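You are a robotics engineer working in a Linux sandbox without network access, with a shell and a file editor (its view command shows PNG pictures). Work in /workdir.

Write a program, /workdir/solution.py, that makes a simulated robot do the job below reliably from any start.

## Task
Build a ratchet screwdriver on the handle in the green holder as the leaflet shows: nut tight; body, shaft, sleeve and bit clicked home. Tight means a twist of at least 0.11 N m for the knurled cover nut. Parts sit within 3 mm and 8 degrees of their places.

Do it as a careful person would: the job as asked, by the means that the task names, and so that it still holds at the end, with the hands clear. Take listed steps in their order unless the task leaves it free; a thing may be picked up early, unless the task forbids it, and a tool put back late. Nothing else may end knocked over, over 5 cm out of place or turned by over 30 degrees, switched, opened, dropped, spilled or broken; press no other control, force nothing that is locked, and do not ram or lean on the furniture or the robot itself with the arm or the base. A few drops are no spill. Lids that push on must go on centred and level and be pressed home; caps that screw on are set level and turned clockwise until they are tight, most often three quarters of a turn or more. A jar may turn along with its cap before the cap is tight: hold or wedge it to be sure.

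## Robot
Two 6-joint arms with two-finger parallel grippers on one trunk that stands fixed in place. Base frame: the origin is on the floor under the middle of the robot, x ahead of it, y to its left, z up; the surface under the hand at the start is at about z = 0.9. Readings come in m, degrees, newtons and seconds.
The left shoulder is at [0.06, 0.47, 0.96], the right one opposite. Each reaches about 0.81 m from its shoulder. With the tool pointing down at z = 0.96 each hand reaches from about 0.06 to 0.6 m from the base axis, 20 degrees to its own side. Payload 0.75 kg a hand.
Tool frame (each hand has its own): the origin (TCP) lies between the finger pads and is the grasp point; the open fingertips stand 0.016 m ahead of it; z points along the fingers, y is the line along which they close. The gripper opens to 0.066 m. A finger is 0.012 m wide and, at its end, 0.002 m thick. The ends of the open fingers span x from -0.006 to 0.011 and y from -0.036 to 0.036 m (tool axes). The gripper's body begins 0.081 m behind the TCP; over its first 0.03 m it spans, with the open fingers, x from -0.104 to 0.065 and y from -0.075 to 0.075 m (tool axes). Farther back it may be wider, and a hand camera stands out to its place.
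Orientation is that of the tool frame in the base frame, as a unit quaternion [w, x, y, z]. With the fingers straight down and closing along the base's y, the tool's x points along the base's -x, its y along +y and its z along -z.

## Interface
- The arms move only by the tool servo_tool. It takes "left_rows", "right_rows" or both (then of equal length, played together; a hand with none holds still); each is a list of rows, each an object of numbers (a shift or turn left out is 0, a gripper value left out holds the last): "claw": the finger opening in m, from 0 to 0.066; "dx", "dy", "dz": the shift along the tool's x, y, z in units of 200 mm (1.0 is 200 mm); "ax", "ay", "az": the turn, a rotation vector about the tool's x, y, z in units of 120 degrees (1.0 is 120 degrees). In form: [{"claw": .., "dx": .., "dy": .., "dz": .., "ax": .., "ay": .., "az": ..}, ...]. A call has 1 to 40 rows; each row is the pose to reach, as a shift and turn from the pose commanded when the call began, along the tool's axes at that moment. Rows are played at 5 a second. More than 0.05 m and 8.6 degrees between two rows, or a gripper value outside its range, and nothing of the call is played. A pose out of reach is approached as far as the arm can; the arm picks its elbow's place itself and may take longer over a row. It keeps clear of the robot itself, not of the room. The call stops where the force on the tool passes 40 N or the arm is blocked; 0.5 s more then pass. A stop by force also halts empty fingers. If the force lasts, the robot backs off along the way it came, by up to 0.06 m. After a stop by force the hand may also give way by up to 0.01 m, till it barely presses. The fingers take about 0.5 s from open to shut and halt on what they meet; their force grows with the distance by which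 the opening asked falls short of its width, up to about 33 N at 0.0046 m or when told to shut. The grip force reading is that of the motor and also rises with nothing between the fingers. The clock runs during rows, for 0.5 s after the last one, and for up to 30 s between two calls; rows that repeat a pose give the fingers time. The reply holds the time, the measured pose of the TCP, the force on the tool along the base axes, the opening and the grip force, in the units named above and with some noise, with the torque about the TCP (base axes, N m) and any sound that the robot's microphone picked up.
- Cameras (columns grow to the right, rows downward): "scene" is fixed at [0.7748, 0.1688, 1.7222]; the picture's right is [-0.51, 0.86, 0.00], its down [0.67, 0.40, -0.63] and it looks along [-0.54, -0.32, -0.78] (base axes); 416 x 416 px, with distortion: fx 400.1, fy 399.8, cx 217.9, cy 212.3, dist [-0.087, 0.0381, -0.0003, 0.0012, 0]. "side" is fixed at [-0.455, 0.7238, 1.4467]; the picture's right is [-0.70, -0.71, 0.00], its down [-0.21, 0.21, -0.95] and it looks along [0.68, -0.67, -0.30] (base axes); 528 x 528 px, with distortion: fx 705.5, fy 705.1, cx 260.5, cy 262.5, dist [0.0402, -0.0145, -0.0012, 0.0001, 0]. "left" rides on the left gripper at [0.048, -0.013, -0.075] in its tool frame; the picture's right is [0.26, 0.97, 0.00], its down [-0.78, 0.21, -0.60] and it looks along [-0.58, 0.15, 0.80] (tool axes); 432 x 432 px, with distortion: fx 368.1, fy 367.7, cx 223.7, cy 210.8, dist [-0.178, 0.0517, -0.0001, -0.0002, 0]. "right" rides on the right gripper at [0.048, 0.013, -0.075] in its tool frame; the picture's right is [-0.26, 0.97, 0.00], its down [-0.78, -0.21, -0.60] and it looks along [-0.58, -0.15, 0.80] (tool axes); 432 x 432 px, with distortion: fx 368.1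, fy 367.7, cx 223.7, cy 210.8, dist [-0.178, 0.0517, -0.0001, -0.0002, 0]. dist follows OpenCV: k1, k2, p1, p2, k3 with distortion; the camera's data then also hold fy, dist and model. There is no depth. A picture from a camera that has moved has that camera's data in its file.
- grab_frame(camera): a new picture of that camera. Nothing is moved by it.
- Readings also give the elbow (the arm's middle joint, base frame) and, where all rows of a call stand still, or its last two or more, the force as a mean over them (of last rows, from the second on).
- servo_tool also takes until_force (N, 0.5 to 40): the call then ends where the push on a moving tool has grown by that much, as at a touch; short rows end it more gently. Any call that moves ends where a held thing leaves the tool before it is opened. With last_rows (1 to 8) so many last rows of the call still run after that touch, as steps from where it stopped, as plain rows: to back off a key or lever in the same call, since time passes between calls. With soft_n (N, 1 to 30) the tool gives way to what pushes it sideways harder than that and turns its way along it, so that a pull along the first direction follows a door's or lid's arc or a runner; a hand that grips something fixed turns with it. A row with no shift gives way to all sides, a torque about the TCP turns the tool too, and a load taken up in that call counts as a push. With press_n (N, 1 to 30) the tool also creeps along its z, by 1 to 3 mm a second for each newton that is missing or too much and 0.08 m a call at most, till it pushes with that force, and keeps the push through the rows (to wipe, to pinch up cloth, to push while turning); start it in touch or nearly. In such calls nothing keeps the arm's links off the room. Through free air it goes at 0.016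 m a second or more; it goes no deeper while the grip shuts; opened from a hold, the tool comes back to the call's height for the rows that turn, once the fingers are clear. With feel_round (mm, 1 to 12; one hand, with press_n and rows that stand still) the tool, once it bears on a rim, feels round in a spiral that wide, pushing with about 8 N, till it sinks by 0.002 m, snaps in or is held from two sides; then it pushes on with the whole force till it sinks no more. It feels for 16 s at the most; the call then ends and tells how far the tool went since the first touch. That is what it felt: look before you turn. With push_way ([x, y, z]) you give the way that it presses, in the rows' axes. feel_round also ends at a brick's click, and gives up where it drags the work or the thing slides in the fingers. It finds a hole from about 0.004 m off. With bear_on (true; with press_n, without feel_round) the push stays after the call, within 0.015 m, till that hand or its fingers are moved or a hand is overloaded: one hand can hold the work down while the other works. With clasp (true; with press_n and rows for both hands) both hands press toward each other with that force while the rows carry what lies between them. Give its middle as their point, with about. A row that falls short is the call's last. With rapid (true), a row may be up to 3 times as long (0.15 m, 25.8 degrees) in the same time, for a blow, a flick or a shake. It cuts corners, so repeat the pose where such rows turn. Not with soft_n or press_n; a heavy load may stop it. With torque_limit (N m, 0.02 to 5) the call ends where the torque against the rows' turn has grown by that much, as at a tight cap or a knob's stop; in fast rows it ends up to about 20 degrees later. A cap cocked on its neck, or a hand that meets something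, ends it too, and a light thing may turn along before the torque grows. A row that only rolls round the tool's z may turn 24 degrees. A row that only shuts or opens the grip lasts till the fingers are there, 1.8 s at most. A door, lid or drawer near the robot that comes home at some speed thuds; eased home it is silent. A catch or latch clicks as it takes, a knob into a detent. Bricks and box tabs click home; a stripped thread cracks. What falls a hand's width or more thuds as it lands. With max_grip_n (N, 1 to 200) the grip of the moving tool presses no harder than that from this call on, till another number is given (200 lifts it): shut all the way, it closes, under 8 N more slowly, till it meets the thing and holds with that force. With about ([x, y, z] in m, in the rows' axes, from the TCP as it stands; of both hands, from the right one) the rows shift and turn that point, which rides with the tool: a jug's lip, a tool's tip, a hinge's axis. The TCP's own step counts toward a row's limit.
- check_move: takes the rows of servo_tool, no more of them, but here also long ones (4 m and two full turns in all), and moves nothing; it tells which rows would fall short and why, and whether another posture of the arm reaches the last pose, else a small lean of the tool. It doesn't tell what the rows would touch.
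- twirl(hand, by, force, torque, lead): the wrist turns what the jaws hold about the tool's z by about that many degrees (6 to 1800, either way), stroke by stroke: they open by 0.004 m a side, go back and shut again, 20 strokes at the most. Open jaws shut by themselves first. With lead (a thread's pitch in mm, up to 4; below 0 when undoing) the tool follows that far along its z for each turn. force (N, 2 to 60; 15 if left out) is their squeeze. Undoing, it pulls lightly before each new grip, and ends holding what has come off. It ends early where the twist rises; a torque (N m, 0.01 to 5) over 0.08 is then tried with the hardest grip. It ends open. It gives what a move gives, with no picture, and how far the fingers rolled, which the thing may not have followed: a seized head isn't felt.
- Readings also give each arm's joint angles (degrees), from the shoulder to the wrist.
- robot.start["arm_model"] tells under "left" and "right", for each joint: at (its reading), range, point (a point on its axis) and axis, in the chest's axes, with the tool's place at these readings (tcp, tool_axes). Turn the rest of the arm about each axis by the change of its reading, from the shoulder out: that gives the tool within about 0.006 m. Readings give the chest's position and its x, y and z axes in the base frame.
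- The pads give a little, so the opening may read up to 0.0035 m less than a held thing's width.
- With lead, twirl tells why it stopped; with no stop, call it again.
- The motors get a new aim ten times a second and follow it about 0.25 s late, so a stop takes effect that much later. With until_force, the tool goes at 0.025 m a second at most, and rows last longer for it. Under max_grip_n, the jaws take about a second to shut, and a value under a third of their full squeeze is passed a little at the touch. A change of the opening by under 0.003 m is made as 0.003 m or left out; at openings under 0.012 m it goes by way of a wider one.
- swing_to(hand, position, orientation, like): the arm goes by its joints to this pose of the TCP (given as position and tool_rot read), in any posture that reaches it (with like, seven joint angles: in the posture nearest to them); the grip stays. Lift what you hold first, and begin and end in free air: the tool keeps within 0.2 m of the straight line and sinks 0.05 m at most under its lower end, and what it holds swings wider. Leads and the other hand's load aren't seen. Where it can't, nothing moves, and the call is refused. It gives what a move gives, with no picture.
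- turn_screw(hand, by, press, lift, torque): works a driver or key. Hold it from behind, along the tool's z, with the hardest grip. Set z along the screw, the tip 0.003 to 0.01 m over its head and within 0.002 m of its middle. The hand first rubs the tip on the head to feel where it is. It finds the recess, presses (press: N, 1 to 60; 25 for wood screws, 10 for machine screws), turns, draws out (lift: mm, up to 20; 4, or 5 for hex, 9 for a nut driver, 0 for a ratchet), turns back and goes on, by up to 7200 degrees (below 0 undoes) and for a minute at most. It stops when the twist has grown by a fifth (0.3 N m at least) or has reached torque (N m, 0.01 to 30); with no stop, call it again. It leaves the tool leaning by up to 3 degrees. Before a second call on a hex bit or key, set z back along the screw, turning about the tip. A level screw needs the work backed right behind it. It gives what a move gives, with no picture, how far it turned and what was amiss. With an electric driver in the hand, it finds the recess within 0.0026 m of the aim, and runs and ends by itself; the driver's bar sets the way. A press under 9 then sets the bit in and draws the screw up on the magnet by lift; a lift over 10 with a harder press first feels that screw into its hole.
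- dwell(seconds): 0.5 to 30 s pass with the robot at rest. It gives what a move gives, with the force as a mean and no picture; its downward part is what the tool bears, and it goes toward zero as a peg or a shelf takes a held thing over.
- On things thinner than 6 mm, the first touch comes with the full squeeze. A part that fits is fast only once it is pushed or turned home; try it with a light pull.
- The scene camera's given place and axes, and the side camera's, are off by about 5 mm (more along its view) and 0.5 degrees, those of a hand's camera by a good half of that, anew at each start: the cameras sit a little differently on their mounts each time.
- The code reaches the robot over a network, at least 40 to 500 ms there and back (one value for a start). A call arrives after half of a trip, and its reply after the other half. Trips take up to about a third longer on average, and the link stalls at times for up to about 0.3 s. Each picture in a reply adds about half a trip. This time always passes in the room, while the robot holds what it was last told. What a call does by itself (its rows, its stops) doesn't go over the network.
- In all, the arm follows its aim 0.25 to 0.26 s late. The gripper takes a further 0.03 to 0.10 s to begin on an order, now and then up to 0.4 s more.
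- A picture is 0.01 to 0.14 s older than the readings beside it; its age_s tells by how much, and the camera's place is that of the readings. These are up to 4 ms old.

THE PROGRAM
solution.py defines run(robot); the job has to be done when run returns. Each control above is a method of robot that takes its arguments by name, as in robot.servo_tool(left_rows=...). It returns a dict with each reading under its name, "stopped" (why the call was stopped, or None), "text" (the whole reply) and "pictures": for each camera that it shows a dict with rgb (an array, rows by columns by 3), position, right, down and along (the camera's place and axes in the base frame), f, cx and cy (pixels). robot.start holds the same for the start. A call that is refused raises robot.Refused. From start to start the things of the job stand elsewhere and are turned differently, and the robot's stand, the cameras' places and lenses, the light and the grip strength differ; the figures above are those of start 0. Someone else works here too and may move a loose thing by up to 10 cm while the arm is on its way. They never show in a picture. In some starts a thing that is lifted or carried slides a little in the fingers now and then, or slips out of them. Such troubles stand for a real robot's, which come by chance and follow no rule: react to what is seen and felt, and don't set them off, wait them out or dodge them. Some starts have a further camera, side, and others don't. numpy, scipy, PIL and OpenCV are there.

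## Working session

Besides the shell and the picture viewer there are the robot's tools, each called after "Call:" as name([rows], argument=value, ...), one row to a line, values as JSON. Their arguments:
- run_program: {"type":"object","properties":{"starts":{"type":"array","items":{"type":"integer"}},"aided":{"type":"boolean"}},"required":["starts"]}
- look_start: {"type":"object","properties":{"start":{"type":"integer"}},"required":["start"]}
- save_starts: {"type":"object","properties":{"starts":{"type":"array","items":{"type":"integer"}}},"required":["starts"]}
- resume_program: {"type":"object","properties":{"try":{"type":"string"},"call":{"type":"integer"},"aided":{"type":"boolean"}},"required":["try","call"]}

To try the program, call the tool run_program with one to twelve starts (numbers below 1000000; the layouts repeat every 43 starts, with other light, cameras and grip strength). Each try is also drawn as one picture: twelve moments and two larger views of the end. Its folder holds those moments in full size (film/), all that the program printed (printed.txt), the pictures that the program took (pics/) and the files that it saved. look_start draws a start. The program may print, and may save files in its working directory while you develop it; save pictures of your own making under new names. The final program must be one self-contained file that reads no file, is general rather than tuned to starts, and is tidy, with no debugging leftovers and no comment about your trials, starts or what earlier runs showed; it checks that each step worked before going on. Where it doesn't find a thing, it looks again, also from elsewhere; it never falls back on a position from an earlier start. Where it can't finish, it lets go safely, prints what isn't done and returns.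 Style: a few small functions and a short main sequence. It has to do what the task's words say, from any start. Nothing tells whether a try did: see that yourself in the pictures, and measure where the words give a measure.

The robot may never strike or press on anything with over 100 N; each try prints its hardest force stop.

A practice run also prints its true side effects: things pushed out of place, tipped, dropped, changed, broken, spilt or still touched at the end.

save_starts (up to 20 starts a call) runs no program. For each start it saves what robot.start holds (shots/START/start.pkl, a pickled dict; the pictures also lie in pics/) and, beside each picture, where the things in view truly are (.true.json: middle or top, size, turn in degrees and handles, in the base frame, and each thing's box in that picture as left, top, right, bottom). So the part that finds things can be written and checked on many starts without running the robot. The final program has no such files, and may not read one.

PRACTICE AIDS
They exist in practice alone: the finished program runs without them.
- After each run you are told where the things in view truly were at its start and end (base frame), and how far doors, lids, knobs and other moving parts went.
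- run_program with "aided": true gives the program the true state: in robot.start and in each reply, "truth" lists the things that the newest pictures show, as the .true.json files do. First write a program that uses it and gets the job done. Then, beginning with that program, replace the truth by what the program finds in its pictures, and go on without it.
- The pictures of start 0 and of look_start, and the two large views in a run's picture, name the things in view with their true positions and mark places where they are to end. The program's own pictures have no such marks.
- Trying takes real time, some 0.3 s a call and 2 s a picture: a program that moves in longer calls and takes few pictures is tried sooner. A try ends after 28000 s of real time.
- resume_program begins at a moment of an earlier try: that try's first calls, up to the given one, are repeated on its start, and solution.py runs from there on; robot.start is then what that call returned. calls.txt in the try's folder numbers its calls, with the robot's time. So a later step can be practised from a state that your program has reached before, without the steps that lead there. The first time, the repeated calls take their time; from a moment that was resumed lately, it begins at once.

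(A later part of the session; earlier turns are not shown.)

Call:
run_program(starts=[76,61,55,64,65,66,69,71,73,78,86,87])

```text
start 76: the program ran to its end; ended at 3287 s after 1557 calls; force stops 0; side effects: none; picture: runs/049_start76/film.png
truly, at the start (base frame, m): small bronze bush middle [0.403, 0.299, 0.931], turned -86.0 degrees; steel pawl middle [0.407, 0.254, 0.929], turned -86.0 degrees; steel pawl middle [0.41, 0.209, 0.929], turned -86.0 degrees; ratchet gear middle [0.469, 0.233, 0.932], turned -86.0 degrees; fluted selector collar middle [0.476, 0.136, 0.932], turned -86.0 degrees; rod magnet middle [0.414, 0.164, 0.928], turned -86.0 degrees; ratchet body middle [0.464, 0.293, 0.927], turned -86.0 degrees; knurled cover nut middle [0.48, 0.078, 0.934], turned -86.0 degrees; screwdriver shaft middle [0.472, 0.183, 0.95], turned -86.0 degrees; bit holder sleeve middle [0.417, 0.119, 0.94], turned -86.0 degrees; new cross-head bit middle [0.381, -0.011, 0.903], turned -86.0 degrees; deep nineteen millimetre socket middle [0.424, -0.481, 0.938], turned -99.0 degrees; short twelve millimetre socket middle [0.363, -0.539, 0.919], turned -96.0 degrees; short nineteen millimetre socket middle [0.363, -0.6, 0.919], turned -94.0 degrees; short twenty-two millimetre socket middle [0.435, -0.538, 0.919], turned -98.0 degrees; beige parts board middle [0.442, 0.191, 0.912], turned -86.0 degrees
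truly, at the end (base frame, m): small bronze bush middle [0.423, -0.07, 1.025], turned -144.0 degrees; steel pawl middle [0.423, -0.06, 1.033], turned 90.0 degrees; steel pawl middle [0.423, -0.08, 1.033], turned 90.0 degrees; ratchet gear middle [0.423, -0.07, 1.038], turned -89.0 degrees; fluted selector collar middle [0.423, -0.07, 1.026], turned -84.0 degrees; rod magnet middle [0.423, -0.07, 1.113], turned -129.0 degrees; ratchet body middle [0.423, -0.07, 1.017], turned -90.0 degrees; knurled cover nut middle [0.423, -0.07, 1.042], turned -107.0 degrees; screwdriver shaft middle [0.423, -0.07, 1.078], turned -89.0 degrees; bit holder sleeve middle [0.423, -0.07, 1.118], turned -90.0 degrees; new cross-head bit middle [0.462, 0.015, 0.903], turned -94.0 degrees; deep nineteen millimetre socket middle [0.424, -0.481, 0.938], turned -99.0 degrees; short twelve millimetre socket middle [0.363, -0.539, 0.919], turned -96.0 degrees; short nineteen millimetre socket middle [0.363, -0.6, 0.919], turned -94.0 degrees; short twenty-two millimetre socket middle [0.435, -0.538, 0.919], turned -98.0 degrees; deep twenty-four millimetre socket middle [0.499, -0.481, 0.938], turned -79.0 degrees
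the bush is not where it was
the bush does not go in
stopped in row 6 (left hand): the held thing left the tool; the commanded pose is now the measured one
the bit does not go in
the bit does not go in
stopped in row 6 (right hand): the held thing left the tool; the commanded pose is now the measured one
stopped in row 1 (right hand): the held thing left the tool; the commanded pose is now the measured one

start 61: the program ran to its end; ended at 2314 s after 1104 calls; force stops 0; side effects: none; picture: runs/049_start61/film.png
truly, at the start (base frame, m): small bronze bush middle [0.412, 0.176, 0.931], turned -91.0 degrees; steel pawl middle [0.411, 0.131, 0.929], turned -91.0 degrees; steel pawl middle [0.41, 0.086, 0.929], turned -91.0 degrees; ratchet gear middle [0.47, 0.105, 0.932], turned -91.0 degrees; fluted selector collar middle [0.468, 0.007, 0.932], turned -91.0 degrees; ratchet body middle [0.471, 0.165, 0.927], turned -91.0 degrees; knurled cover nut middle [0.467, -0.051, 0.934], turned -91.0 degrees; screwdriver shaft middle [0.469, 0.055, 0.95], turned -91.0 degrees; bit holder sleeve middle [0.408, -0.003, 0.94], turned -91.0 degrees; new cross-head bit middle [0.356, -0.122, 0.903], turned 75.0 degrees; deep nineteen millimetre socket middle [0.424, -0.631, 0.938], turned -99.0 degrees; beige parts board middle [0.439, 0.066, 0.912], turned -91.0 degrees; short twelve millimetre socket middle [0.363, -0.689, 0.919], turned -96.0 degrees; deep twenty-four millimetre socket middle [0.499, -0.631, 0.938], turned -79.0 degrees; bare screwdriver handle middle [0.423, -0.22, 0.962], turned -90.0 degrees; short twenty-two millimetre socket middle [0.435, -0.688, 0.919], turned -98.0 degrees
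truly, at the end (base frame, m): small bronze bush middle [0.423, -0.22, 1.025], turned -127.0 degrees; steel pawl middle [0.423, -0.21, 1.033], turned 88.0 degrees; steel pawl middle [0.423, -0.23, 1.033], turned 89.0 degrees; ratchet gear middle [0.423, -0.22, 1.038], turned -148.0 degrees; fluted selector collar middle [0.423, -0.22, 1.026], turned -92.0 degrees; ratchet body middle [0.423, -0.22, 1.017], turned -92.0 degrees; knurled cover nut middle [0.423, -0.22, 1.042], turned -148.0 degrees; screwdriver shaft middle [0.423, -0.22, 1.078], turned -88.0 degrees; bit holder sleeve middle [0.423, -0.22, 1.118], turned -89.0 degrees; new cross-head bit middle [0.423, -0.22, 1.132], turned 96.0 degrees; deep nineteen millimetre socket middle [0.424, -0.631, 0.938], turned -99.0 degrees; bare screwdriver handle middle [0.423, -0.22, 0.962], turned -91.0 degrees; short twelve millimetre socket middle [0.363, -0.689, 0.919], turned -96.0 degrees; deep twenty-four millimetre socket middle [0.499, -0.631, 0.938], turned -79.0 degrees; screwdriver leaflet middle [0.594, -0.329, 1.033], turned -95.0 degrees; short twenty-two millimetre socket middle [0.435, -0.688, 0.919], turned -98.0 degrees
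the bush does not go in

start 55: the program ran to its end; ended at 1714 s after 723 calls; force stops 0; side effects: none; picture: runs/049_start55/film.png
truly, at the start (base frame, m): small bronze bush middle [0.407, 0.189, 0.931], turned -102.0 degrees; steel pawl middle [0.397, 0.145, 0.929], turned -102.0 degrees; steel pawl middle [0.388, 0.101, 0.929], turned -102.0 degrees; ratchet gear middle [0.451, 0.108, 0.932], turned -102.0 degrees; fluted selector collar middle [0.43, 0.012, 0.932], turned -102.0 degrees; rod magnet middle [0.379, 0.057, 0.928], turned -102.0 degrees; ratchet body middle [0.464, 0.167, 0.927], turned -102.0 degrees; knurled cover nut middle [0.418, -0.044, 0.934], turned -102.0 degrees; screwdriver shaft middle [0.44, 0.059, 0.95], turned -102.0 degrees; bit holder sleeve middle [0.369, 0.013, 0.94], turned -102.0 degrees; new cross-head bit middle [0.346, -0.105, 0.903], turned -152.0 degrees; deep nineteen millimetre socket middle [0.424, -0.631, 0.938], turned -99.0 degrees; beige parts board middle [0.413, 0.075, 0.912], turned -102.0 degrees; short twelve millimetre socket middle [0.363, -0.689, 0.919], turned -96.0 degrees; bare screwdriver handle middle [0.423, -0.22, 0.962], turned -90.0 degrees; deep twenty-four millimetre socket middle [0.499, -0.631, 0.938], turned -79.0 degrees
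truly, at the end (base frame, m): small bronze bush middle [0.423, -0.22, 1.025], turned -124.0 degrees; steel pawl middle [0.423, -0.21, 1.033], turned 88.0 degrees; steel pawl middle [0.423, -0.23, 1.033], turned 88.0 degrees; ratchet gear middle [0.423, -0.22, 1.038], turned -93.0 degrees; fluted selector collar middle [0.423, -0.22, 1.026], turned -93.0 degrees; ratchet body middle [0.423, -0.22, 1.017], turned -92.0 degrees; knurled cover nut middle [0.423, -0.22, 1.042], turned -122.0 degrees; screwdriver shaft middle [0.423, -0.221, 1.078], turned -93.0 degrees; bit holder sleeve middle [0.423, -0.221, 1.118], turned -156.0 degrees; new cross-head bit middle [0.423, -0.221, 1.132], turned 77.0 degrees; deep nineteen millimetre socket middle [0.424, -0.631, 0.938], turned -99.0 degrees; bare screwdriver handle middle [0.423, -0.22, 0.962], turned -92.0 degrees; short twelve millimetre socket middle [0.363, -0.689, 0.919], turned -96.0 degrees; deep twenty-four millimetre socket middle [0.499, -0.631, 0.938], turned -79.0 degrees; short twenty-two millimetre socket middle [0.435, -0.688, 0.919], turned -98.0 degrees; short nineteen millimetre socket middle [0.363, -0.75, 0.919], turned -94.0 degrees

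start 64: the program ran to its end; ended at 2299 s after 970 calls; force stops 0; side effects: none; picture: runs/049_start64/film.png
truly, at the start (base frame, m): small bronze bush middle [0.366, 0.201, 0.931], turned -93.0 degrees; steel pawl middle [0.364, 0.156, 0.929], turned -93.0 degrees; steel pawl middle [0.362, 0.111, 0.929], turned -93.0 degrees; ratchet gear middle [0.423, 0.129, 0.932], turned -93.0 degrees; fluted selector collar middle [0.418, 0.031, 0.932], turned -93.0 degrees; rod magnet middle [0.36, 0.066, 0.928], turned -93.0 degrees; ratchet body middle [0.426, 0.188, 0.927], turned -93.0 degrees; knurled cover nut middle [0.416, -0.027, 0.934], turned -93.0 degrees; screwdriver shaft middle [0.421, 0.079, 0.95], turned -93.0 degrees; bit holder sleeve middle [0.358, 0.021, 0.94], turned -93.0 degrees; new cross-head bit middle [0.279, -0.034, 0.903], turned 37.0 degrees; deep nineteen millimetre socket middle [0.374, -0.581, 0.938], turned -99.0 degrees; beige parts board middle [0.391, 0.09, 0.912], turned -93.0 degrees; deep twenty-four millimetre socket middle [0.449, -0.581, 0.938], turned -79.0 degrees; short twelve millimetre socket middle [0.313, -0.639, 0.919], turned -96.0 degrees; short twenty-two millimetre socket middle [0.385, -0.638, 0.919], turned -98.0 degrees
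truly, at the end (base frame, m): small bronze bush middle [0.373, -0.17, 1.025], turned -113.0 degrees; steel pawl middle [0.373, -0.16, 1.033], turned 88.0 degrees; steel pawl middle [0.373, -0.18, 1.033], turned 92.0 degrees; ratchet gear middle [0.373, -0.17, 1.038], turned -89.0 degrees; fluted selector collar middle [0.373, -0.17, 1.026], turned -93.0 degrees; rod magnet middle [0.373, -0.17, 1.113], turned -123.0 degrees; ratchet body middle [0.373, -0.17, 1.017], turned -91.0 degrees; knurled cover nut middle [0.373, -0.17, 1.042], turned -117.0 degrees; screwdriver shaft middle [0.373, -0.17, 1.078], turned -89.0 degrees; bit holder sleeve middle [0.373, -0.17, 1.118], turned -89.0 degrees; new cross-head bit middle [0.373, -0.17, 1.132], turned 93.0 degrees; deep nineteen millimetre socket middle [0.374, -0.581, 0.938], turned -99.0 degrees; short twelve millimetre socket middle [0.313, -0.639, 0.919], turned -96.0 degrees; deep twenty-four millimetre socket middle [0.449, -0.581, 0.938], turned -79.0 degrees; short twenty-two millimetre socket middle [0.385, -0.638, 0.919], turned -98.0 degrees; deep seventeen millimetre socket middle [0.452, -0.639, 0.938], turned -78.0 degrees
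the nut is not where it was
the nut is not to be seen
the bit does not go in

start 65: the program ran to its end; ended at 1654 s after 769 calls; force stops 0; side effects: none; picture: runs/049_start65/film.png
truly, at the start (base frame, m): small bronze bush middle [0.383, 0.157, 0.931], turned -81.0 degrees; steel pawl middle [0.39, 0.112, 0.929], turned -81.0 degrees; steel pawl middle [0.396, 0.068, 0.929], turned -81.0 degrees; ratchet gear middle [0.453, 0.097, 0.932], turned -81.0 degrees; fluted selector collar middle [0.468, 0.0, 0.932], turned -81.0 degrees; rod magnet middle [0.403, 0.023, 0.928], turned -81.0 degrees; ratchet body middle [0.443, 0.156, 0.927], turned -81.0 degrees; knurled cover nut middle [0.477, -0.057, 0.934], turned -81.0 degrees; screwdriver shaft middle [0.46, 0.047, 0.95], turned -81.0 degrees; bit holder sleeve middle [0.41, -0.021, 0.94], turned -81.0 degrees; new cross-head bit middle [0.35, -0.148, 0.903], turned -127.0 degrees; bare screwdriver handle middle [0.423, -0.22, 0.962], turned -90.0 degrees; beige parts board middle [0.429, 0.053, 0.912], turned -81.0 degrees; screwdriver leaflet middle [0.64, -0.25, 1.033], turned -90.0 degrees
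truly, at the end (base frame, m): small bronze bush middle [0.423, -0.22, 1.025], turned -149.0 degrees; steel pawl middle [0.423, -0.21, 1.033], turned 89.0 degrees; steel pawl middle [0.423, -0.23, 1.033], turned 84.0 degrees; ratchet gear middle [0.423, -0.22, 1.038], turned -162.0 degrees; fluted selector collar middle [0.423, -0.22, 1.026], turned -93.0 degrees; rod magnet middle [0.423, -0.22, 1.113], turned -107.0 degrees; ratchet body middle [0.423, -0.22, 1.017], turned -92.0 degrees; knurled cover nut middle [0.423, -0.22, 1.042], turned -93.0 degrees; screwdriver shaft middle [0.423, -0.22, 1.078], turned -102.0 degrees; bit holder sleeve middle [0.423, -0.22, 1.118], turned -100.0 degrees; new cross-head bit middle [0.423, -0.22, 1.132], turned 76.0 degrees; deep nineteen millimetre socket middle [0.424, -0.631, 0.938], turned -99.0 degrees; bare screwdriver handle middle [0.423, -0.22, 0.962], turned -92.0 degrees; short twelve millimetre socket middle [0.363, -0.689, 0.919], turned -96.0 degrees; deep twenty-four millimetre socket middle [0.499, -0.631, 0.938], turned -79.0 degrees; short twenty-two millimetre socket middle [0.435, -0.688, 0.919], turned -98.0 degrees

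start 66: the program ran to its end; ended at 2097 s after 1006 calls; force stops 0; side effects: none; picture: runs/049_start66/film.png
truly, at the start (base frame, m): small bronze bush middle [0.393, 0.174, 0.931], turned -89.0 degrees; steel pawl middle [0.394, 0.129, 0.929], turned -89.0 degrees; steel pawl middle [0.394, 0.084, 0.929], turned -89.0 degrees; ratchet gear middle [0.454, 0.104, 0.932], turned -89.0 degrees; fluted selector collar middle [0.455, 0.006, 0.932], turned -89.0 degrees; ratchet body middle [0.453, 0.164, 0.927], turned -89.0 degrees; knurled cover nut middle [0.456, -0.052, 0.934], turned -89.0 degrees; screwdriver shaft middle [0.455, 0.054, 0.95], turned -89.0 degrees; bit holder sleeve middle [0.396, -0.006, 0.94], turned -89.0 degrees; new cross-head bit middle [0.308, -0.054, 0.903], turned 67.0 degrees; bare screwdriver handle middle [0.423, -0.22, 0.962], turned -90.0 degrees; beige parts board middle [0.424, 0.064, 0.912], turned -89.0 degrees; screwdriver leaflet middle [0.61, -0.269, 1.033], turned -90.0 degrees
truly, at the end (base frame, m): small bronze bush middle [0.423, -0.22, 1.025], turned -129.0 degrees; steel pawl middle [0.423, -0.21, 1.033], turned 91.0 degrees; steel pawl middle [0.423, -0.23, 1.033], turned 91.0 degrees; ratchet gear middle [0.423, -0.22, 1.038], turned -151.0 degrees; fluted selector collar middle [0.423, -0.22, 1.026], turned -90.0 degrees; rod magnet middle [0.423, -0.22, 1.113], turned -97.0 degrees; ratchet body middle [0.423, -0.22, 1.017], turned -89.0 degrees; knurled cover nut middle [0.423, -0.22, 1.042], turned -90.0 degrees; screwdriver shaft middle [0.423, -0.22, 1.078], turned -91.0 degrees; bit holder sleeve middle [0.423, -0.22, 1.118], turned -90.0 degrees; new cross-head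 bit middle [0.423, -0.22, 1.132], turned 32.0 degrees; deep nineteen millimetre socket middle [0.424, -0.631, 0.938], turned -99.0 degrees; bare screwdriver handle middle [0.423, -0.22, 0.962], turned -89.0 degrees; short twelve millimetre socket middle [0.363, -0.689, 0.919], turned -96.0 degrees; deep twenty-four millimetre socket middle [0.499, -0.631, 0.938], turned -79.0 degrees; short twenty-two millimetre socket middle [0.435, -0.688, 0.919], turned -98.0 degrees
the collar is not where it was

start 69: the program ran to its end; ended at 1590 s after 727 calls; force stops 0; side effects: none; picture: runs/049_start69/film.png
truly, at the start (base frame, m): small bronze bush middle [0.307, 0.195, 0.931], turned -78.0 degrees; steel pawl middle [0.317, 0.151, 0.929], turned -78.0 degrees; steel pawl middle [0.326, 0.107, 0.929], turned -78.0 degrees; ratchet gear middle [0.381, 0.14, 0.932], turned -78.0 degrees; fluted selector collar middle [0.401, 0.044, 0.932], turned -78.0 degrees; rod magnet middle [0.336, 0.063, 0.928], turned -78.0 degrees; ratchet body middle [0.368, 0.198, 0.927], turned -78.0 degrees; knurled cover nut middle [0.414, -0.013, 0.934], turned -78.0 degrees; screwdriver shaft middle [0.391, 0.091, 0.95], turned -78.0 degrees; bit holder sleeve middle [0.345, 0.019, 0.94], turned -78.0 degrees; new cross-head bit middle [0.302, -0.143, 0.903], turned 6.0 degrees; deep nineteen millimetre socket middle [0.374, -0.581, 0.938], turned -99.0 degrees; deep twenty-four millimetre socket middle [0.449, -0.581, 0.938], turned -79.0 degrees; short twelve millimetre socket middle [0.313, -0.639, 0.919], turned -96.0 degrees; short twenty-two millimetre socket middle [0.385, -0.638, 0.919], turned -98.0 degrees; beige parts board middle [0.36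, 0.094, 0.912], turned -78.0 degrees
truly, at the end (base frame, m): small bronze bush middle [0.373, -0.17, 1.025], turned -121.0 degrees; steel pawl middle [0.373, -0.16, 1.033], turned 89.0 degrees; steel pawl middle [0.372, -0.18, 1.033], turned 89.0 degrees; ratchet gear middle [0.373, -0.169, 1.038], turned -87.0 degrees; fluted selector collar middle [0.373, -0.17, 1.026], turned -91.0 degrees; rod magnet middle [0.373, -0.17, 1.113], turned -85.0 degrees; ratchet body middle [0.373, -0.17, 1.017], turned -91.0 degrees; knurled cover nut middle [0.373, -0.17, 1.042], turned -107.0 degrees; screwdriver shaft middle [0.373, -0.169, 1.078], turned -87.0 degrees; bit holder sleeve middle [0.373, -0.17, 1.118], turned -84.0 degrees; new cross-head bit middle [0.373, -0.17, 1.132], turned -20.0 degrees; deep nineteen millimetre socket middle [0.374, -0.581, 0.938], turned -99.0 degrees; short twelve millimetre socket middle [0.313, -0.639, 0.919], turned -96.0 degrees; deep twenty-four millimetre socket middle [0.449, -0.581, 0.938], turned -79.0 degrees; short twenty-two millimetre socket middle [0.385, -0.638, 0.919], turned -98.0 degrees; deep seventeen millimetre socket middle [0.452, -0.639, 0.938], turned -78.0 degrees

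start 71: the program ran to its end; ended at 2054 s after 951 calls; force stops 0; side effects: none; picture: runs/049_start71/film.png
truly, at the start (base frame, m): small bronze bush middle [0.373, 0.204, 0.931], turned -97.0 degrees; steel pawl middle [0.367, 0.159, 0.929], turned -97.0 degrees; steel pawl middle [0.362, 0.115, 0.929], turned -97.0 degrees; ratchet gear middle [0.424, 0.128, 0.932], turned -97.0 degrees; fluted selector collar middle [0.413, 0.03, 0.932], turned -97.0 degrees; rod magnet middle [0.357, 0.07, 0.928], turned -97.0 degrees; ratchet body middle [0.431, 0.187, 0.927], turned -97.0 degrees; knurled cover nut middle [0.406, -0.027, 0.934], turned -97.0 degrees; screwdriver shaft middle [0.418, 0.078, 0.95], turned -97.0 degrees; bit holder sleeve middle [0.352, 0.025, 0.94], turned -97.0 degrees; new cross-head bit middle [0.313, -0.086, 0.903], turned -20.0 degrees; bare screwdriver handle middle [0.373, -0.17, 0.962], turned -90.0 degrees; beige parts board middle [0.39, 0.091, 0.912], turned -97.0 degrees; screwdriver leaflet middle [0.583, -0.202, 1.033], turned -89.0 degrees
truly, at the end (base frame, m): small bronze bush middle [0.373, -0.17, 1.025], turned -146.0 degrees; steel pawl middle [0.373, -0.16, 1.033], turned 88.0 degrees; steel pawl middle [0.372, -0.18, 1.033], turned 88.0 degrees; ratchet gear middle [0.373, -0.17, 1.038], turned -152.0 degrees; fluted selector collar middle [0.373, -0.171, 1.026], turned -93.0 degrees; rod magnet middle [0.373, -0.17, 1.113], turned -124.0 degrees; ratchet body middle [0.373, -0.17, 1.017], turned -92.0 degrees; knurled cover nut middle [0.373, -0.17, 1.042], turned -122.0 degrees; screwdriver shaft middle [0.373, -0.17, 1.078], turned -91.0 degrees; bit holder sleeve middle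 [0.373, -0.17, 1.118], turned -89.0 degrees; new cross-head bit middle [0.373, -0.17, 1.132], turned 31.0 degrees; deep nineteen millimetre socket middle [0.374, -0.581, 0.938], turned -99.0 degrees; short twelve millimetre socket middle [0.313, -0.639, 0.919], turned -96.0 degrees; deep twenty-four millimetre socket middle [0.449, -0.581, 0.938], turned -79.0 degrees; short twenty-two millimetre socket middle [0.385, -0.638, 0.919], turned -98.0 degrees; deep seventeen millimetre socket middle [0.452, -0.639, 0.938], turned -78.0 degrees
stopped in row 2 (right hand): the held thing left the tool; the commanded pose is now the measured one
the bit is not where it was
the bit is not where it was
the bit does not go in

start 73: the program ran to its end; ended at 2231 s after 908 calls; force stops 0; side effects: none; picture: runs/049_start73/film.png
truly, at the start (base frame, m): small bronze bush middle [0.425, 0.115, 0.931], turned -100.0 degrees; steel pawl middle [0.417, 0.071, 0.929], turned -100.0 degrees; steel pawl middle [0.409, 0.026, 0.929], turned -100.0 degrees; ratchet gear middle [0.472, 0.035, 0.932], turned -100.0 degrees; fluted selector collar middle [0.454, -0.061, 0.932], turned -100.0 degrees; rod magnet middle [0.401, -0.018, 0.928], turned -100.0 degrees; ratchet body middle [0.483, 0.094, 0.927], turned -100.0 degrees; knurled cover nut middle [0.444, -0.118, 0.934], turned -100.0 degrees; screwdriver shaft middle [0.463, -0.014, 0.95], turned -100.0 degrees; bit holder sleeve middle [0.393, -0.062, 0.94], turned -100.0 degrees; new cross-head bit middle [0.314, -0.057, 0.903], turned 152.0 degrees; bare screwdriver handle middle [0.423, -0.27, 0.962], turned -90.0 degrees; beige parts board middle [0.435, 0.001, 0.912], turned -100.0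 degrees
truly, at the end (base frame, m): small bronze bush middle [0.423, -0.27, 1.025], turned -97.0 degrees; steel pawl middle [0.423, -0.26, 1.033], turned 90.0 degrees; steel pawl middle [0.423, -0.28, 1.033], turned 91.0 degrees; ratchet gear middle [0.423, -0.27, 1.038], turned -90.0 degrees; fluted selector collar middle [0.423, -0.27, 1.026], turned -91.0 degrees; rod magnet middle [0.423, -0.27, 1.113], turned -123.0 degrees; ratchet body middle [0.423, -0.27, 1.017], turned -90.0 degrees; knurled cover nut middle [0.423, -0.27, 1.042], turned 165.0 degrees; screwdriver shaft middle [0.423, -0.27, 1.078], turned -90.0 degrees; bit holder sleeve middle [0.423, -0.27, 1.118], turned -143.0 degrees; new cross-head bit middle [0.423, -0.27, 1.132], turned 96.0 degrees; bare screwdriver handle middle [0.423, -0.27, 0.962], turned -90.0 degrees; deep nineteen millimetre socket middle [0.424, -0.681, 0.938], turned -99.0 degrees; short twelve millimetre socket middle [0.363, -0.739, 0.919], turned -96.0 degrees; deep twenty-four millimetre socket middle [0.499, -0.681, 0.938], turned -79.0 degrees; short twenty-two millimetre socket middle [0.435, -0.738, 0.919], turned -98.0 degrees
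the hand can not get there as it holds the part

start 78: the program ran to its end; ended at 1766 s after 825 calls; force stops 0; side effects: none; picture: runs/049_start78/film.png
truly, at the start (base frame, m): small bronze bush middle [0.344, 0.199, 0.931], turned -83.0 degrees; steel pawl middle [0.349, 0.154, 0.929], turned -83.0 degrees; steel pawl middle [0.354, 0.109, 0.929], turned -83.0 degrees; ratchet gear middle [0.411, 0.136, 0.932], turned -83.0 degrees; fluted selector collar middle [0.423, 0.038, 0.932], turned -83.0 degrees; rod magnet middle [0.359, 0.064, 0.928], turned -83.0 degrees; ratchet body middle [0.405, 0.195, 0.927], turned -83.0 degrees; knurled cover nut middle [0.429, -0.019, 0.934], turned -83.0 degrees; screwdriver shaft middle [0.417, 0.086, 0.95], turned -83.0 degrees; bit holder sleeve middle [0.364, 0.02, 0.94], turned -83.0 degrees; new cross-head bit middle [0.437, -0.097, 0.903], turned -175.0 degrees; deep nineteen millimetre socket middle [0.374, -0.581, 0.938], turned -99.0 degrees; beige parts board middle [0.386, 0.093, 0.912], turned -83.0 degrees; short twelve millimetre socket middle [0.313, -0.639, 0.919], turned -96.0 degrees; deep twenty-four millimetre socket middle [0.449, -0.581, 0.938], turned -79.0 degrees; short twenty-two millimetre socket middle [0.385, -0.638, 0.919], turned -98.0 degrees
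truly, at the end (base frame, m): small bronze bush middle [0.373, -0.17, 1.025], turned -123.0 degrees; steel pawl middle [0.373, -0.16, 1.033], turned 89.0 degrees; steel pawl middle [0.373, -0.18, 1.033], turned 89.0 degrees; ratchet gear middle [0.373, -0.17, 1.038], turned -87.0 degrees; fluted selector collar middle [0.373, -0.17, 1.026], turned -92.0 degrees; rod magnet middle [0.373, -0.17, 1.113], turned -99.0 degrees; ratchet body middle [0.373, -0.17, 1.017], turned -91.0 degrees; knurled cover nut middle [0.373, -0.17, 1.042], turned -107.0 degrees; screwdriver shaft middle [0.373, -0.17, 1.078], turned -88.0 degrees; bit holder sleeve middle [0.373, -0.17, 1.118], turned -89.0 degrees; new cross-head bit middle [0.373, -0.17, 1.132], turned 92.0 degrees; deep nineteen millimetre socket middle [0.374, -0.581, 0.938], turned -99.0 degrees; short twelve millimetre socket middle [0.313, -0.639, 0.919], turned -96.0 degrees; short twenty-two millimetre socket middle [0.385, -0.638, 0.919], turned -98.0 degrees; short nineteen millimetre socket middle [0.313, -0.7, 0.919], turned -94.0 degrees; bare screwdriver handle middle [0.373, -0.17, 0.962], turned -91.0 degrees
stopped in row 7 (left hand): the held thing left the tool; the commanded pose is now the measured one

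start 86: the program ran to its end; ended at 2045 s after 888 calls; force stops 0; side effects: none; picture: runs/049_start86/film.png
truly, at the start (base frame, m): small bronze bush middle [0.365, 0.202, 0.931], turned -90.0 degrees; steel pawl middle [0.365, 0.157, 0.929], turned -90.0 degrees; steel pawl middle [0.365, 0.112, 0.929], turned -90.0 degrees; ratchet gear middle [0.425, 0.132, 0.932], turned -90.0 degrees; fluted selector collar middle [0.425, 0.034, 0.932], turned -90.0 degrees; rod magnet middle [0.365, 0.067, 0.928], turned -90.0 degrees; ratchet body middle [0.425, 0.192, 0.927], turned -90.0 degrees; knurled cover nut middle [0.425, -0.024, 0.934], turned -90.0 degrees; screwdriver shaft middle [0.425, 0.082, 0.95], turned -90.0 degrees; bit holder sleeve middle [0.365, 0.022, 0.94], turned -90.0 degrees; new cross-head bit middle [0.426, -0.101, 0.903], turned 68.0 degrees; bare screwdriver handle middle [0.373, -0.17, 0.962], turned -90.0 degrees; beige parts board middle [0.395, 0.092, 0.912], turned -90.0 degrees; screwdriver leaflet middle [0.577, -0.218, 1.033], turned -89.0 degrees
truly, at the end (base frame, m): small bronze bush middle [0.373, -0.17, 1.025], turned -113.0 degrees; steel pawl middle [0.374, -0.16, 1.033], turned 90.0 degrees; steel pawl middle [0.373, -0.18, 1.033], turned 89.0 degrees; ratchet gear middle [0.373, -0.171, 1.038], turned -90.0 degrees; fluted selector collar middle [0.373, -0.17, 1.026], turned -95.0 degrees; rod magnet middle [0.373, -0.171, 1.113], turned -120.0 degrees; ratchet body middle [0.373, -0.17, 1.017], turned -90.0 degrees; knurled cover nut middle [0.373, -0.17, 1.042], turned -90.0 degrees; screwdriver shaft middle [0.373, -0.17, 1.078], turned -90.0 degrees; bit holder sleeve middle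 [0.373, -0.17, 1.118], turned -91.0 degrees; new cross-head bit middle [0.373, -0.17, 1.132], turned 31.0 degrees; deep nineteen millimetre socket middle [0.374, -0.581, 0.938], turned -99.0 degrees; short twelve millimetre socket middle [0.313, -0.639, 0.919], turned -96.0 degrees; deep twenty-four millimetre socket middle [0.449, -0.581, 0.938], turned -79.0 degrees; short twenty-two millimetre socket middle [0.385, -0.638, 0.919], turned -98.0 degrees; deep seventeen millimetre socket middle [0.452, -0.639, 0.938], turned -78.0 degrees
the collar is not where it was

start 87: the program ran to its end; ended at 1667 s after 806 calls; force stops 0; side effects: none; picture: runs/049_start87/film.png
truly, at the start (base frame, m): small bronze bush middle [0.366, 0.147, 0.931], turned -74.0 degrees; steel pawl middle [0.379, 0.104, 0.929], turned -74.0 degrees; steel pawl middle [0.392, 0.061, 0.929], turned -74.0 degrees; ratchet gear middle [0.443, 0.097, 0.932], turned -74.0 degrees; fluted selector collar middle [0.471, 0.003, 0.932], turned -74.0 degrees; ratchet body middle [0.426, 0.154, 0.927], turned -74.0 degrees; knurled cover nut middle [0.488, -0.053, 0.934], turned -74.0 degrees; screwdriver shaft middle [0.458, 0.049, 0.95], turned -74.0 degrees; bit holder sleeve middle [0.417, -0.026, 0.94], turned -74.0 degrees; new cross-head bit middle [0.395, -0.152, 0.903], turned 97.0 degrees; bare screwdriver handle middle [0.423, -0.22, 0.962], turned -90.0 degrees; beige parts board middle [0.426, 0.05, 0.912], turned -74.0 degrees; screwdriver leaflet middle [0.64, -0.25, 1.033], turned -90.0 degrees
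truly, at the end (base frame, m): small bronze bush middle [0.423, -0.22, 1.025], turned -150.0 degrees; steel pawl middle [0.423, -0.21, 1.033], turned 88.0 degrees; steel pawl middle [0.423, -0.23, 1.033], turned -92.0 degrees; ratchet gear middle [0.423, -0.22, 1.038], turned -87.0 degrees; fluted selector collar middle [0.423, -0.22, 1.026], turned -92.0 degrees; ratchet body middle [0.423, -0.22, 1.017], turned -92.0 degrees; knurled cover nut middle [0.423, -0.22, 1.042], turned -110.0 degrees; screwdriver shaft middle [0.423, -0.22, 1.078], turned -87.0 degrees; bit holder sleeve middle [0.423, -0.22, 1.118], turned -89.0 degrees; new cross-head bit middle [0.423, -0.22, 1.132], turned 32.0 degrees; deep nineteen millimetre socket middle [0.424, -0.631, 0.938], turned -99.0 degrees; bare screwdriver handle middle [0.423, -0.22, 0.962], turned -92.0 degrees; short twelve millimetre socket middle [0.363, -0.689, 0.919], turned -96.0 degrees; deep twenty-four millimetre socket middle [0.499, -0.631, 0.938], turned -79.0 degrees; short twenty-two millimetre socket middle [0.435, -0.688, 0.919], turned -98.0 degrees; short nineteen millimetre socket middle [0.363, -0.75, 0.919], turned -94.0 degrees
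```

```bash
cd /workdir; cat dev/sm.sh; sh dev/sm.sh 049 150 14; cat src/c_mod.py
```

```text
# summary of tries: sm.sh 033
cd /workdir/runs; for d in $1_start*; do echo "== $d $(tail -1 $d/log.txt)"; grep -E "^!!|^ recover|^ found" $d/log.txt | cut -c1-${2:-130} | uniq | head -${3:-14}; done
== 049_start55 END calls 723 real 1596
 found [ 0.35  -0.117  0.903] T 
== 049_start61 END calls 1104 real 1966
 found [ 0.342 -0.113  0.903] T 
!! the bush does not go in call 410
 recover ['bush', None] [13.3, 20.1]
 found [ 0.455 -0.365  0.9  ] T 
== 049_start64 END calls 970 real 2145
 found [ 0.266 -0.024  0.903] T 
!! the nut is not where it was call 366
 recover [None, None] [50.8, 16.7]
!! the nut is not to be seen call 461
 recover [None, None] [65.7, 65.4]
 found [0.402 0.043 0.925] T 
!! the bit does not go in call 855
 recover ['bit', None] [4.3, 65.4]
 found [0.368 0.06  0.928] T 
== 049_start65 END calls 769 real 1561
 found [ 0.358 -0.158  0.903] T 
== 049_start66 END calls 1006 real 1929
 found [ 0.291 -0.045  0.903] T 
!! the collar is not where it was call 436
 recover [None, None] [44.9, 16.7]
 found [ 0.418 -0.212  1.019] T 
== 049_start69 END calls 727 real 1516
 found [ 0.307 -0.156  0.903] T 
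== 049_start71 END calls 951 real 1896
 found [ 0.319 -0.082  0.903] T 
!! stopped in row 2 (right hand): the held thing left the tool; the commanded pose is now the measured one call 724
 recover [None, None] [0.0, 16.8]
!! the bit is not where it was call 729
 recover [None, None] [14.0, 16.8]
 found [ 0.325 -0.082  0.903] T 
!! the bit is not where it was call 741
 recover [None, None] [19.9, 16.8]
 found [ 0.273 -0.11   0.903] T 
!! the bit does not go in call 811
 recover ['bit', None] [4.6, 16.8]
 found [0.354 0.05  0.928] T 
== 049_start73 END calls 908 real 1983
 found [ 0.316 -0.073  0.903] T 
!! the hand can not get there as it holds the part call 793
 recover [None, 'bit'] [0.0, 4.8]
 found [ 0.35  -0.028  0.904] T 
== 049_start76 END calls 1557 real 2603
 found [ 0.394 -0.006  0.903] T 
!! the bush is not where it was call 136
 recover [None, None] [28.6, 20.2]
 found [0.323 0.145 0.9  ] T 
!! the bush does not go in call 456
 recover ['bush', None] [13.3, 65.9]
 found [0.438 0.107 0.925] T 
!! stopped in row 6 (left hand): the held thing left the tool; the commanded pose is now the measured one call 743
 recover [None, 'collar'] [17.0, 0.0]
 found [0.479 0.138 0.925] T 
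!! the bit does not go in call 1271
 recover ['bit', None] [4.2, 21.1]
 found [0.348 0.066 0.904] T 
!! the bit does not go in call 1388
== 049_start78 END calls 825 real 1771
 found [ 0.437 -0.115  0.903] T 
!! stopped in row 7 (left hand): the held thing left the tool; the commanded pose is now the measured one call 35
 recover [None, 'body'] [66.1, 0.0]
 found [0.405 0.19  0.905] T 
== 049_start86 END calls 888 real 1762
 found [ 0.418 -0.103  0.903] T 
!! the collar is not where it was call 434
 recover [None, None] [49.6, 16.8]
 found [0.404 0.009 0.925] T 
== 049_start87 END calls 806 real 1567
 found [ 0.383 -0.151  0.903] T 


# ---------------------------------------------------------------- the things

def body_shape():
    shape = Shape().prism(hexagon(12.7, 1), hexagon(12.7, 20)).cylinder(17.3, 20, 23.1).cylinder(15.3, 23.1, 43.2)
    shape.ring(17.3, 20).ring(17.3, 23.1).ring(15.3, 43.2).ring(14.45, 44).block(polygon(14.4, 44), polygon(14.4, 40))
    slot = np.array([[4.35, 7, 44], [4.35, 12.85, 44], [-4.35, 12.85, 44], [-4.35, 7, 44]])
    for side in ([1, 1, 1], [-1, -1, 1]):
        shape.path(slot * side).path(polygon(8.3, 44, 36, -55)[:12] * side).path(polygon(7.4, 43.1, 36, -50)[:11] * side)
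    return shape.hole(polygon(8.3, 44))


def board_shape():
    return Shape().loop(oblong(*BOARD, 0)).ring(3.87, 0, SPARE_HOLE).block(oblong(*BOARD, 0), oblong(*BOARD, -25))


def holder_shape():
    shape = Shape().loop(oblong(37.55, 49.45, 7.8)).block(oblong(37.5, 49.5, 0), oblong(37.5, 49.5, 7.8))
    shape.cylinder(26.7, 7.8, 63.6).ring(26.7, 7.8).ring(26.7, 63.6).ring(20.35, 63.6)
    return shape.ring(4.1, 11.8, (0, 38.7)).ring(4.1, 11.8, (0, -38.7))


def handle_shape():
    shape = Shape().ring(17.0, 107).loop(hexagon(13.1, 105.5)).hole(polygon(9, 107))
    return shape.block(polygon(14, 47), polygon(14, 99)).block(polygon(17, 101), polygon(17, 107))


def leaflet_shape():
    sheet = np.array([[-95, 210, 6], [-95, -210, 6], [56, -210, 265], [56, 210, 265]], float)
    return Shape().loop(sheet).loop(oblong(96, 210, 2)).block(sheet, oblong(96, 210, 1))


def finger_shape():
    """The finger on the tool's +y side, shut."""
    near, far, thick = np.array([8.8, 0, 16.15]), np.array([-1, -0.1, 15.9]), np.array([0, 1.58, 0])
    inner, back, outer = np.array([18.7, 5.66, -36]), np.array([-22.95, 6, -45]), np.array([18.26, 23.36, -32])
    shape = Shape().path(np.array([inner, near, far, back])).path(np.array([near + thick, outer]))
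    shape.block(near, far, near + thick, far + thick, inner, back, outer, [-19, 25, -45])
    return shape.block([(x, y, z) for x, z in ((21, -38), (33, -50), (33, -70), (0, -70), (0, -38)) for y in (5, 50)])


def gripper_shape():
    """The rail, the two cameras and the wrist."""
    shape = Shape()
    for x, length, width, front, back in ((0, 32, 75, -72, -102), (48, 18, 24, -68, -95),
                                          (-65, 40, 24, -81, -128), (0, 36, 36, -100, -230)):
        shape.block(oblong(length, width, front) + [x, 0, 0], oblong(length, width, back) + [x, 0, 0])
    return shape


FINGER, GRIPPER, FOREARM_SHAPE = finger_shape(), gripper_shape(), Shape().block(polygon(37, 0, 8), polygon(37, -300, 8))
TIP = shift(3.9, 0, 16)

SHAPES = {
    'body': body_shape(),
    'bush': Shape().cylinder(7, 0.3, 11.7).ring(7, 0.3).ring(6.65, 12).ring(4.9, 12).ring(4.33, 11).hole(polygon(4.9, 12)),
    'pawl': Shape().prism(oblong(4, 2.5, 1), oblong(4, 2.5, 26)).loop(oblong(4, 2.5, 26)).loop(oblong(4, 2.5, 1)),
    'gear': Shape().cylinder(4, 0.8, 9).cylinder(6.95, 9, 17).cylinder(5.56, 17, 30.7).ring(6.95, 9).ring(6.95, 17)
    .ring(5.15, 31).loop(hexagon(6.6, 29.9)).hole(polygon(4.8, 31)),
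    'collar': Shape().cylinder(19, 0, 13).ring(19, 0).ring(19, 13).ring(16.6, 13).ring(15.72, 11.9).ring(15.72, 0.8)
    .hole(polygon(16.6, 13)),
    'nut': Shape().cylinder(19.4, 0, 15).ring(19.4, 0).ring(18.74, 18).ring(7.07, 18).ring(6.1, 16.85).ring(16.3, 0)
    .block(polygon(18.7, 18), polygon(18.7, 14)).hole(polygon(7.07, 18)),
    'shaft': Shape().prism(hexagon(6.35, 1), hexagon(6.35, 12)).cylinder(5.5, 12, 14.5).cylinder(4, 14.5, 58.4)
    .cylinder(5.3, 60, 73.2).loop(hexagon(6.35, 0.2)).ring(5.5, 12).ring(5.5, 14.4).ring(4, 16).ring(4, 28).ring(4, 44.7)
    .ring(4, 58.4).ring(5.3, 60).ring(3.85, 74).ring(3.2, 73.5).hole(polygon(4.4, 74)),
    'magnet': Shape().cylinder(2.95, 0.6, 13.4).ring(2.95, 0.6).ring(2.95, 13.3),
    'sleeve': Shape().cylinder(7.5, 0.3, 28.5).ring(7.5, 0.3).ring(7.5, 28.5).ring(6.3, 30).loop(hexagon(6.6, 29))
    .ring(5.6, 0).hole(polygon(4.8, 30)),
    'bit': Shape().prism(hexagon(6.35, 0.5), hexagon(6.35, 14.5)).loop(hexagon(6.35, 0.3)).cylinder(2.85, 14.5, 20)
    .cylinder(2.8, 20, 24.7, 0.46),
}

# rack: its place on the board; seat: its place on the host; symmetry: degrees after which it fits again;
# grip, width, step: the height at which it is held, its width from there up, and the degrees between ways to hold it;
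# mouth, depth: how far above the seat its foot meets the host, and where it is let go; push: the opening to click it with
Kind = namedtuple('Kind', 'name rack host seat symmetry height grip width step mouth depth push')
KINDS = [
    Kind('body', (30, 100, -20), 'handle', (0, 0, 87), 180, 44, 32, 30.6, 15, 20, 2, 21),
    Kind('bush', (-30, 110, 0), 'body', (0, 0, 24), 30, 12, 6, 14, 15, 20, 16, None),
    Kind('pawl 1', (-30, 65, -9), 'body', (0, 10, 24), 180, 27, 18, 5, 180, 20, 5, None),
    Kind('pawl 2', (-30, 20, -9), 'body', (0, -10, 24), 180, 27, 18, 5, 180, 20, 5, None),
    Kind('gear', (30, 40, -9), 'body', (0, 0, 27), 60, 31, 22, 11.1, 15, 15, 4, None),
    Kind('collar', (30, -58, 0), 'body', (0, 0, 24), 360, 13, 3.5, 38, 15, 19.5, 0, None),
    Kind('nut', (30, -116, 0), 'body', (0, 0, 38), 30, 18, 5, 38.8, 15, 12, 4, None),
    Kind('shaft', (30, -10, -12), 'gear', (0, 0, 19), 60, 74, 28, 10.6, 15, 12, 3, 0),
    Kind('magnet', (-30, -25, -4), 'shaft', (0, 0, 65), 30, 14, 8.5, 5.9, 15, 9, 3, None),
    Kind('sleeve', (-30, -70, 0), 'shaft', (0, 0, 62), 60, 30, 18, 15, 15, 12, 2, 0),
    Kind('bit', None, 'sleeve', (0, 0, 17), 60, 25, 12, 6.35, 60, 13, 6, 14),
]
BOARD, SPARE_HOLE = np.array([62, 140]), (-30, -115)
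HOLES = np.array([kind.rack[:2] for kind in KINDS if kind.rack and kind.rack[2]] + [SPARE_HOLE])
```

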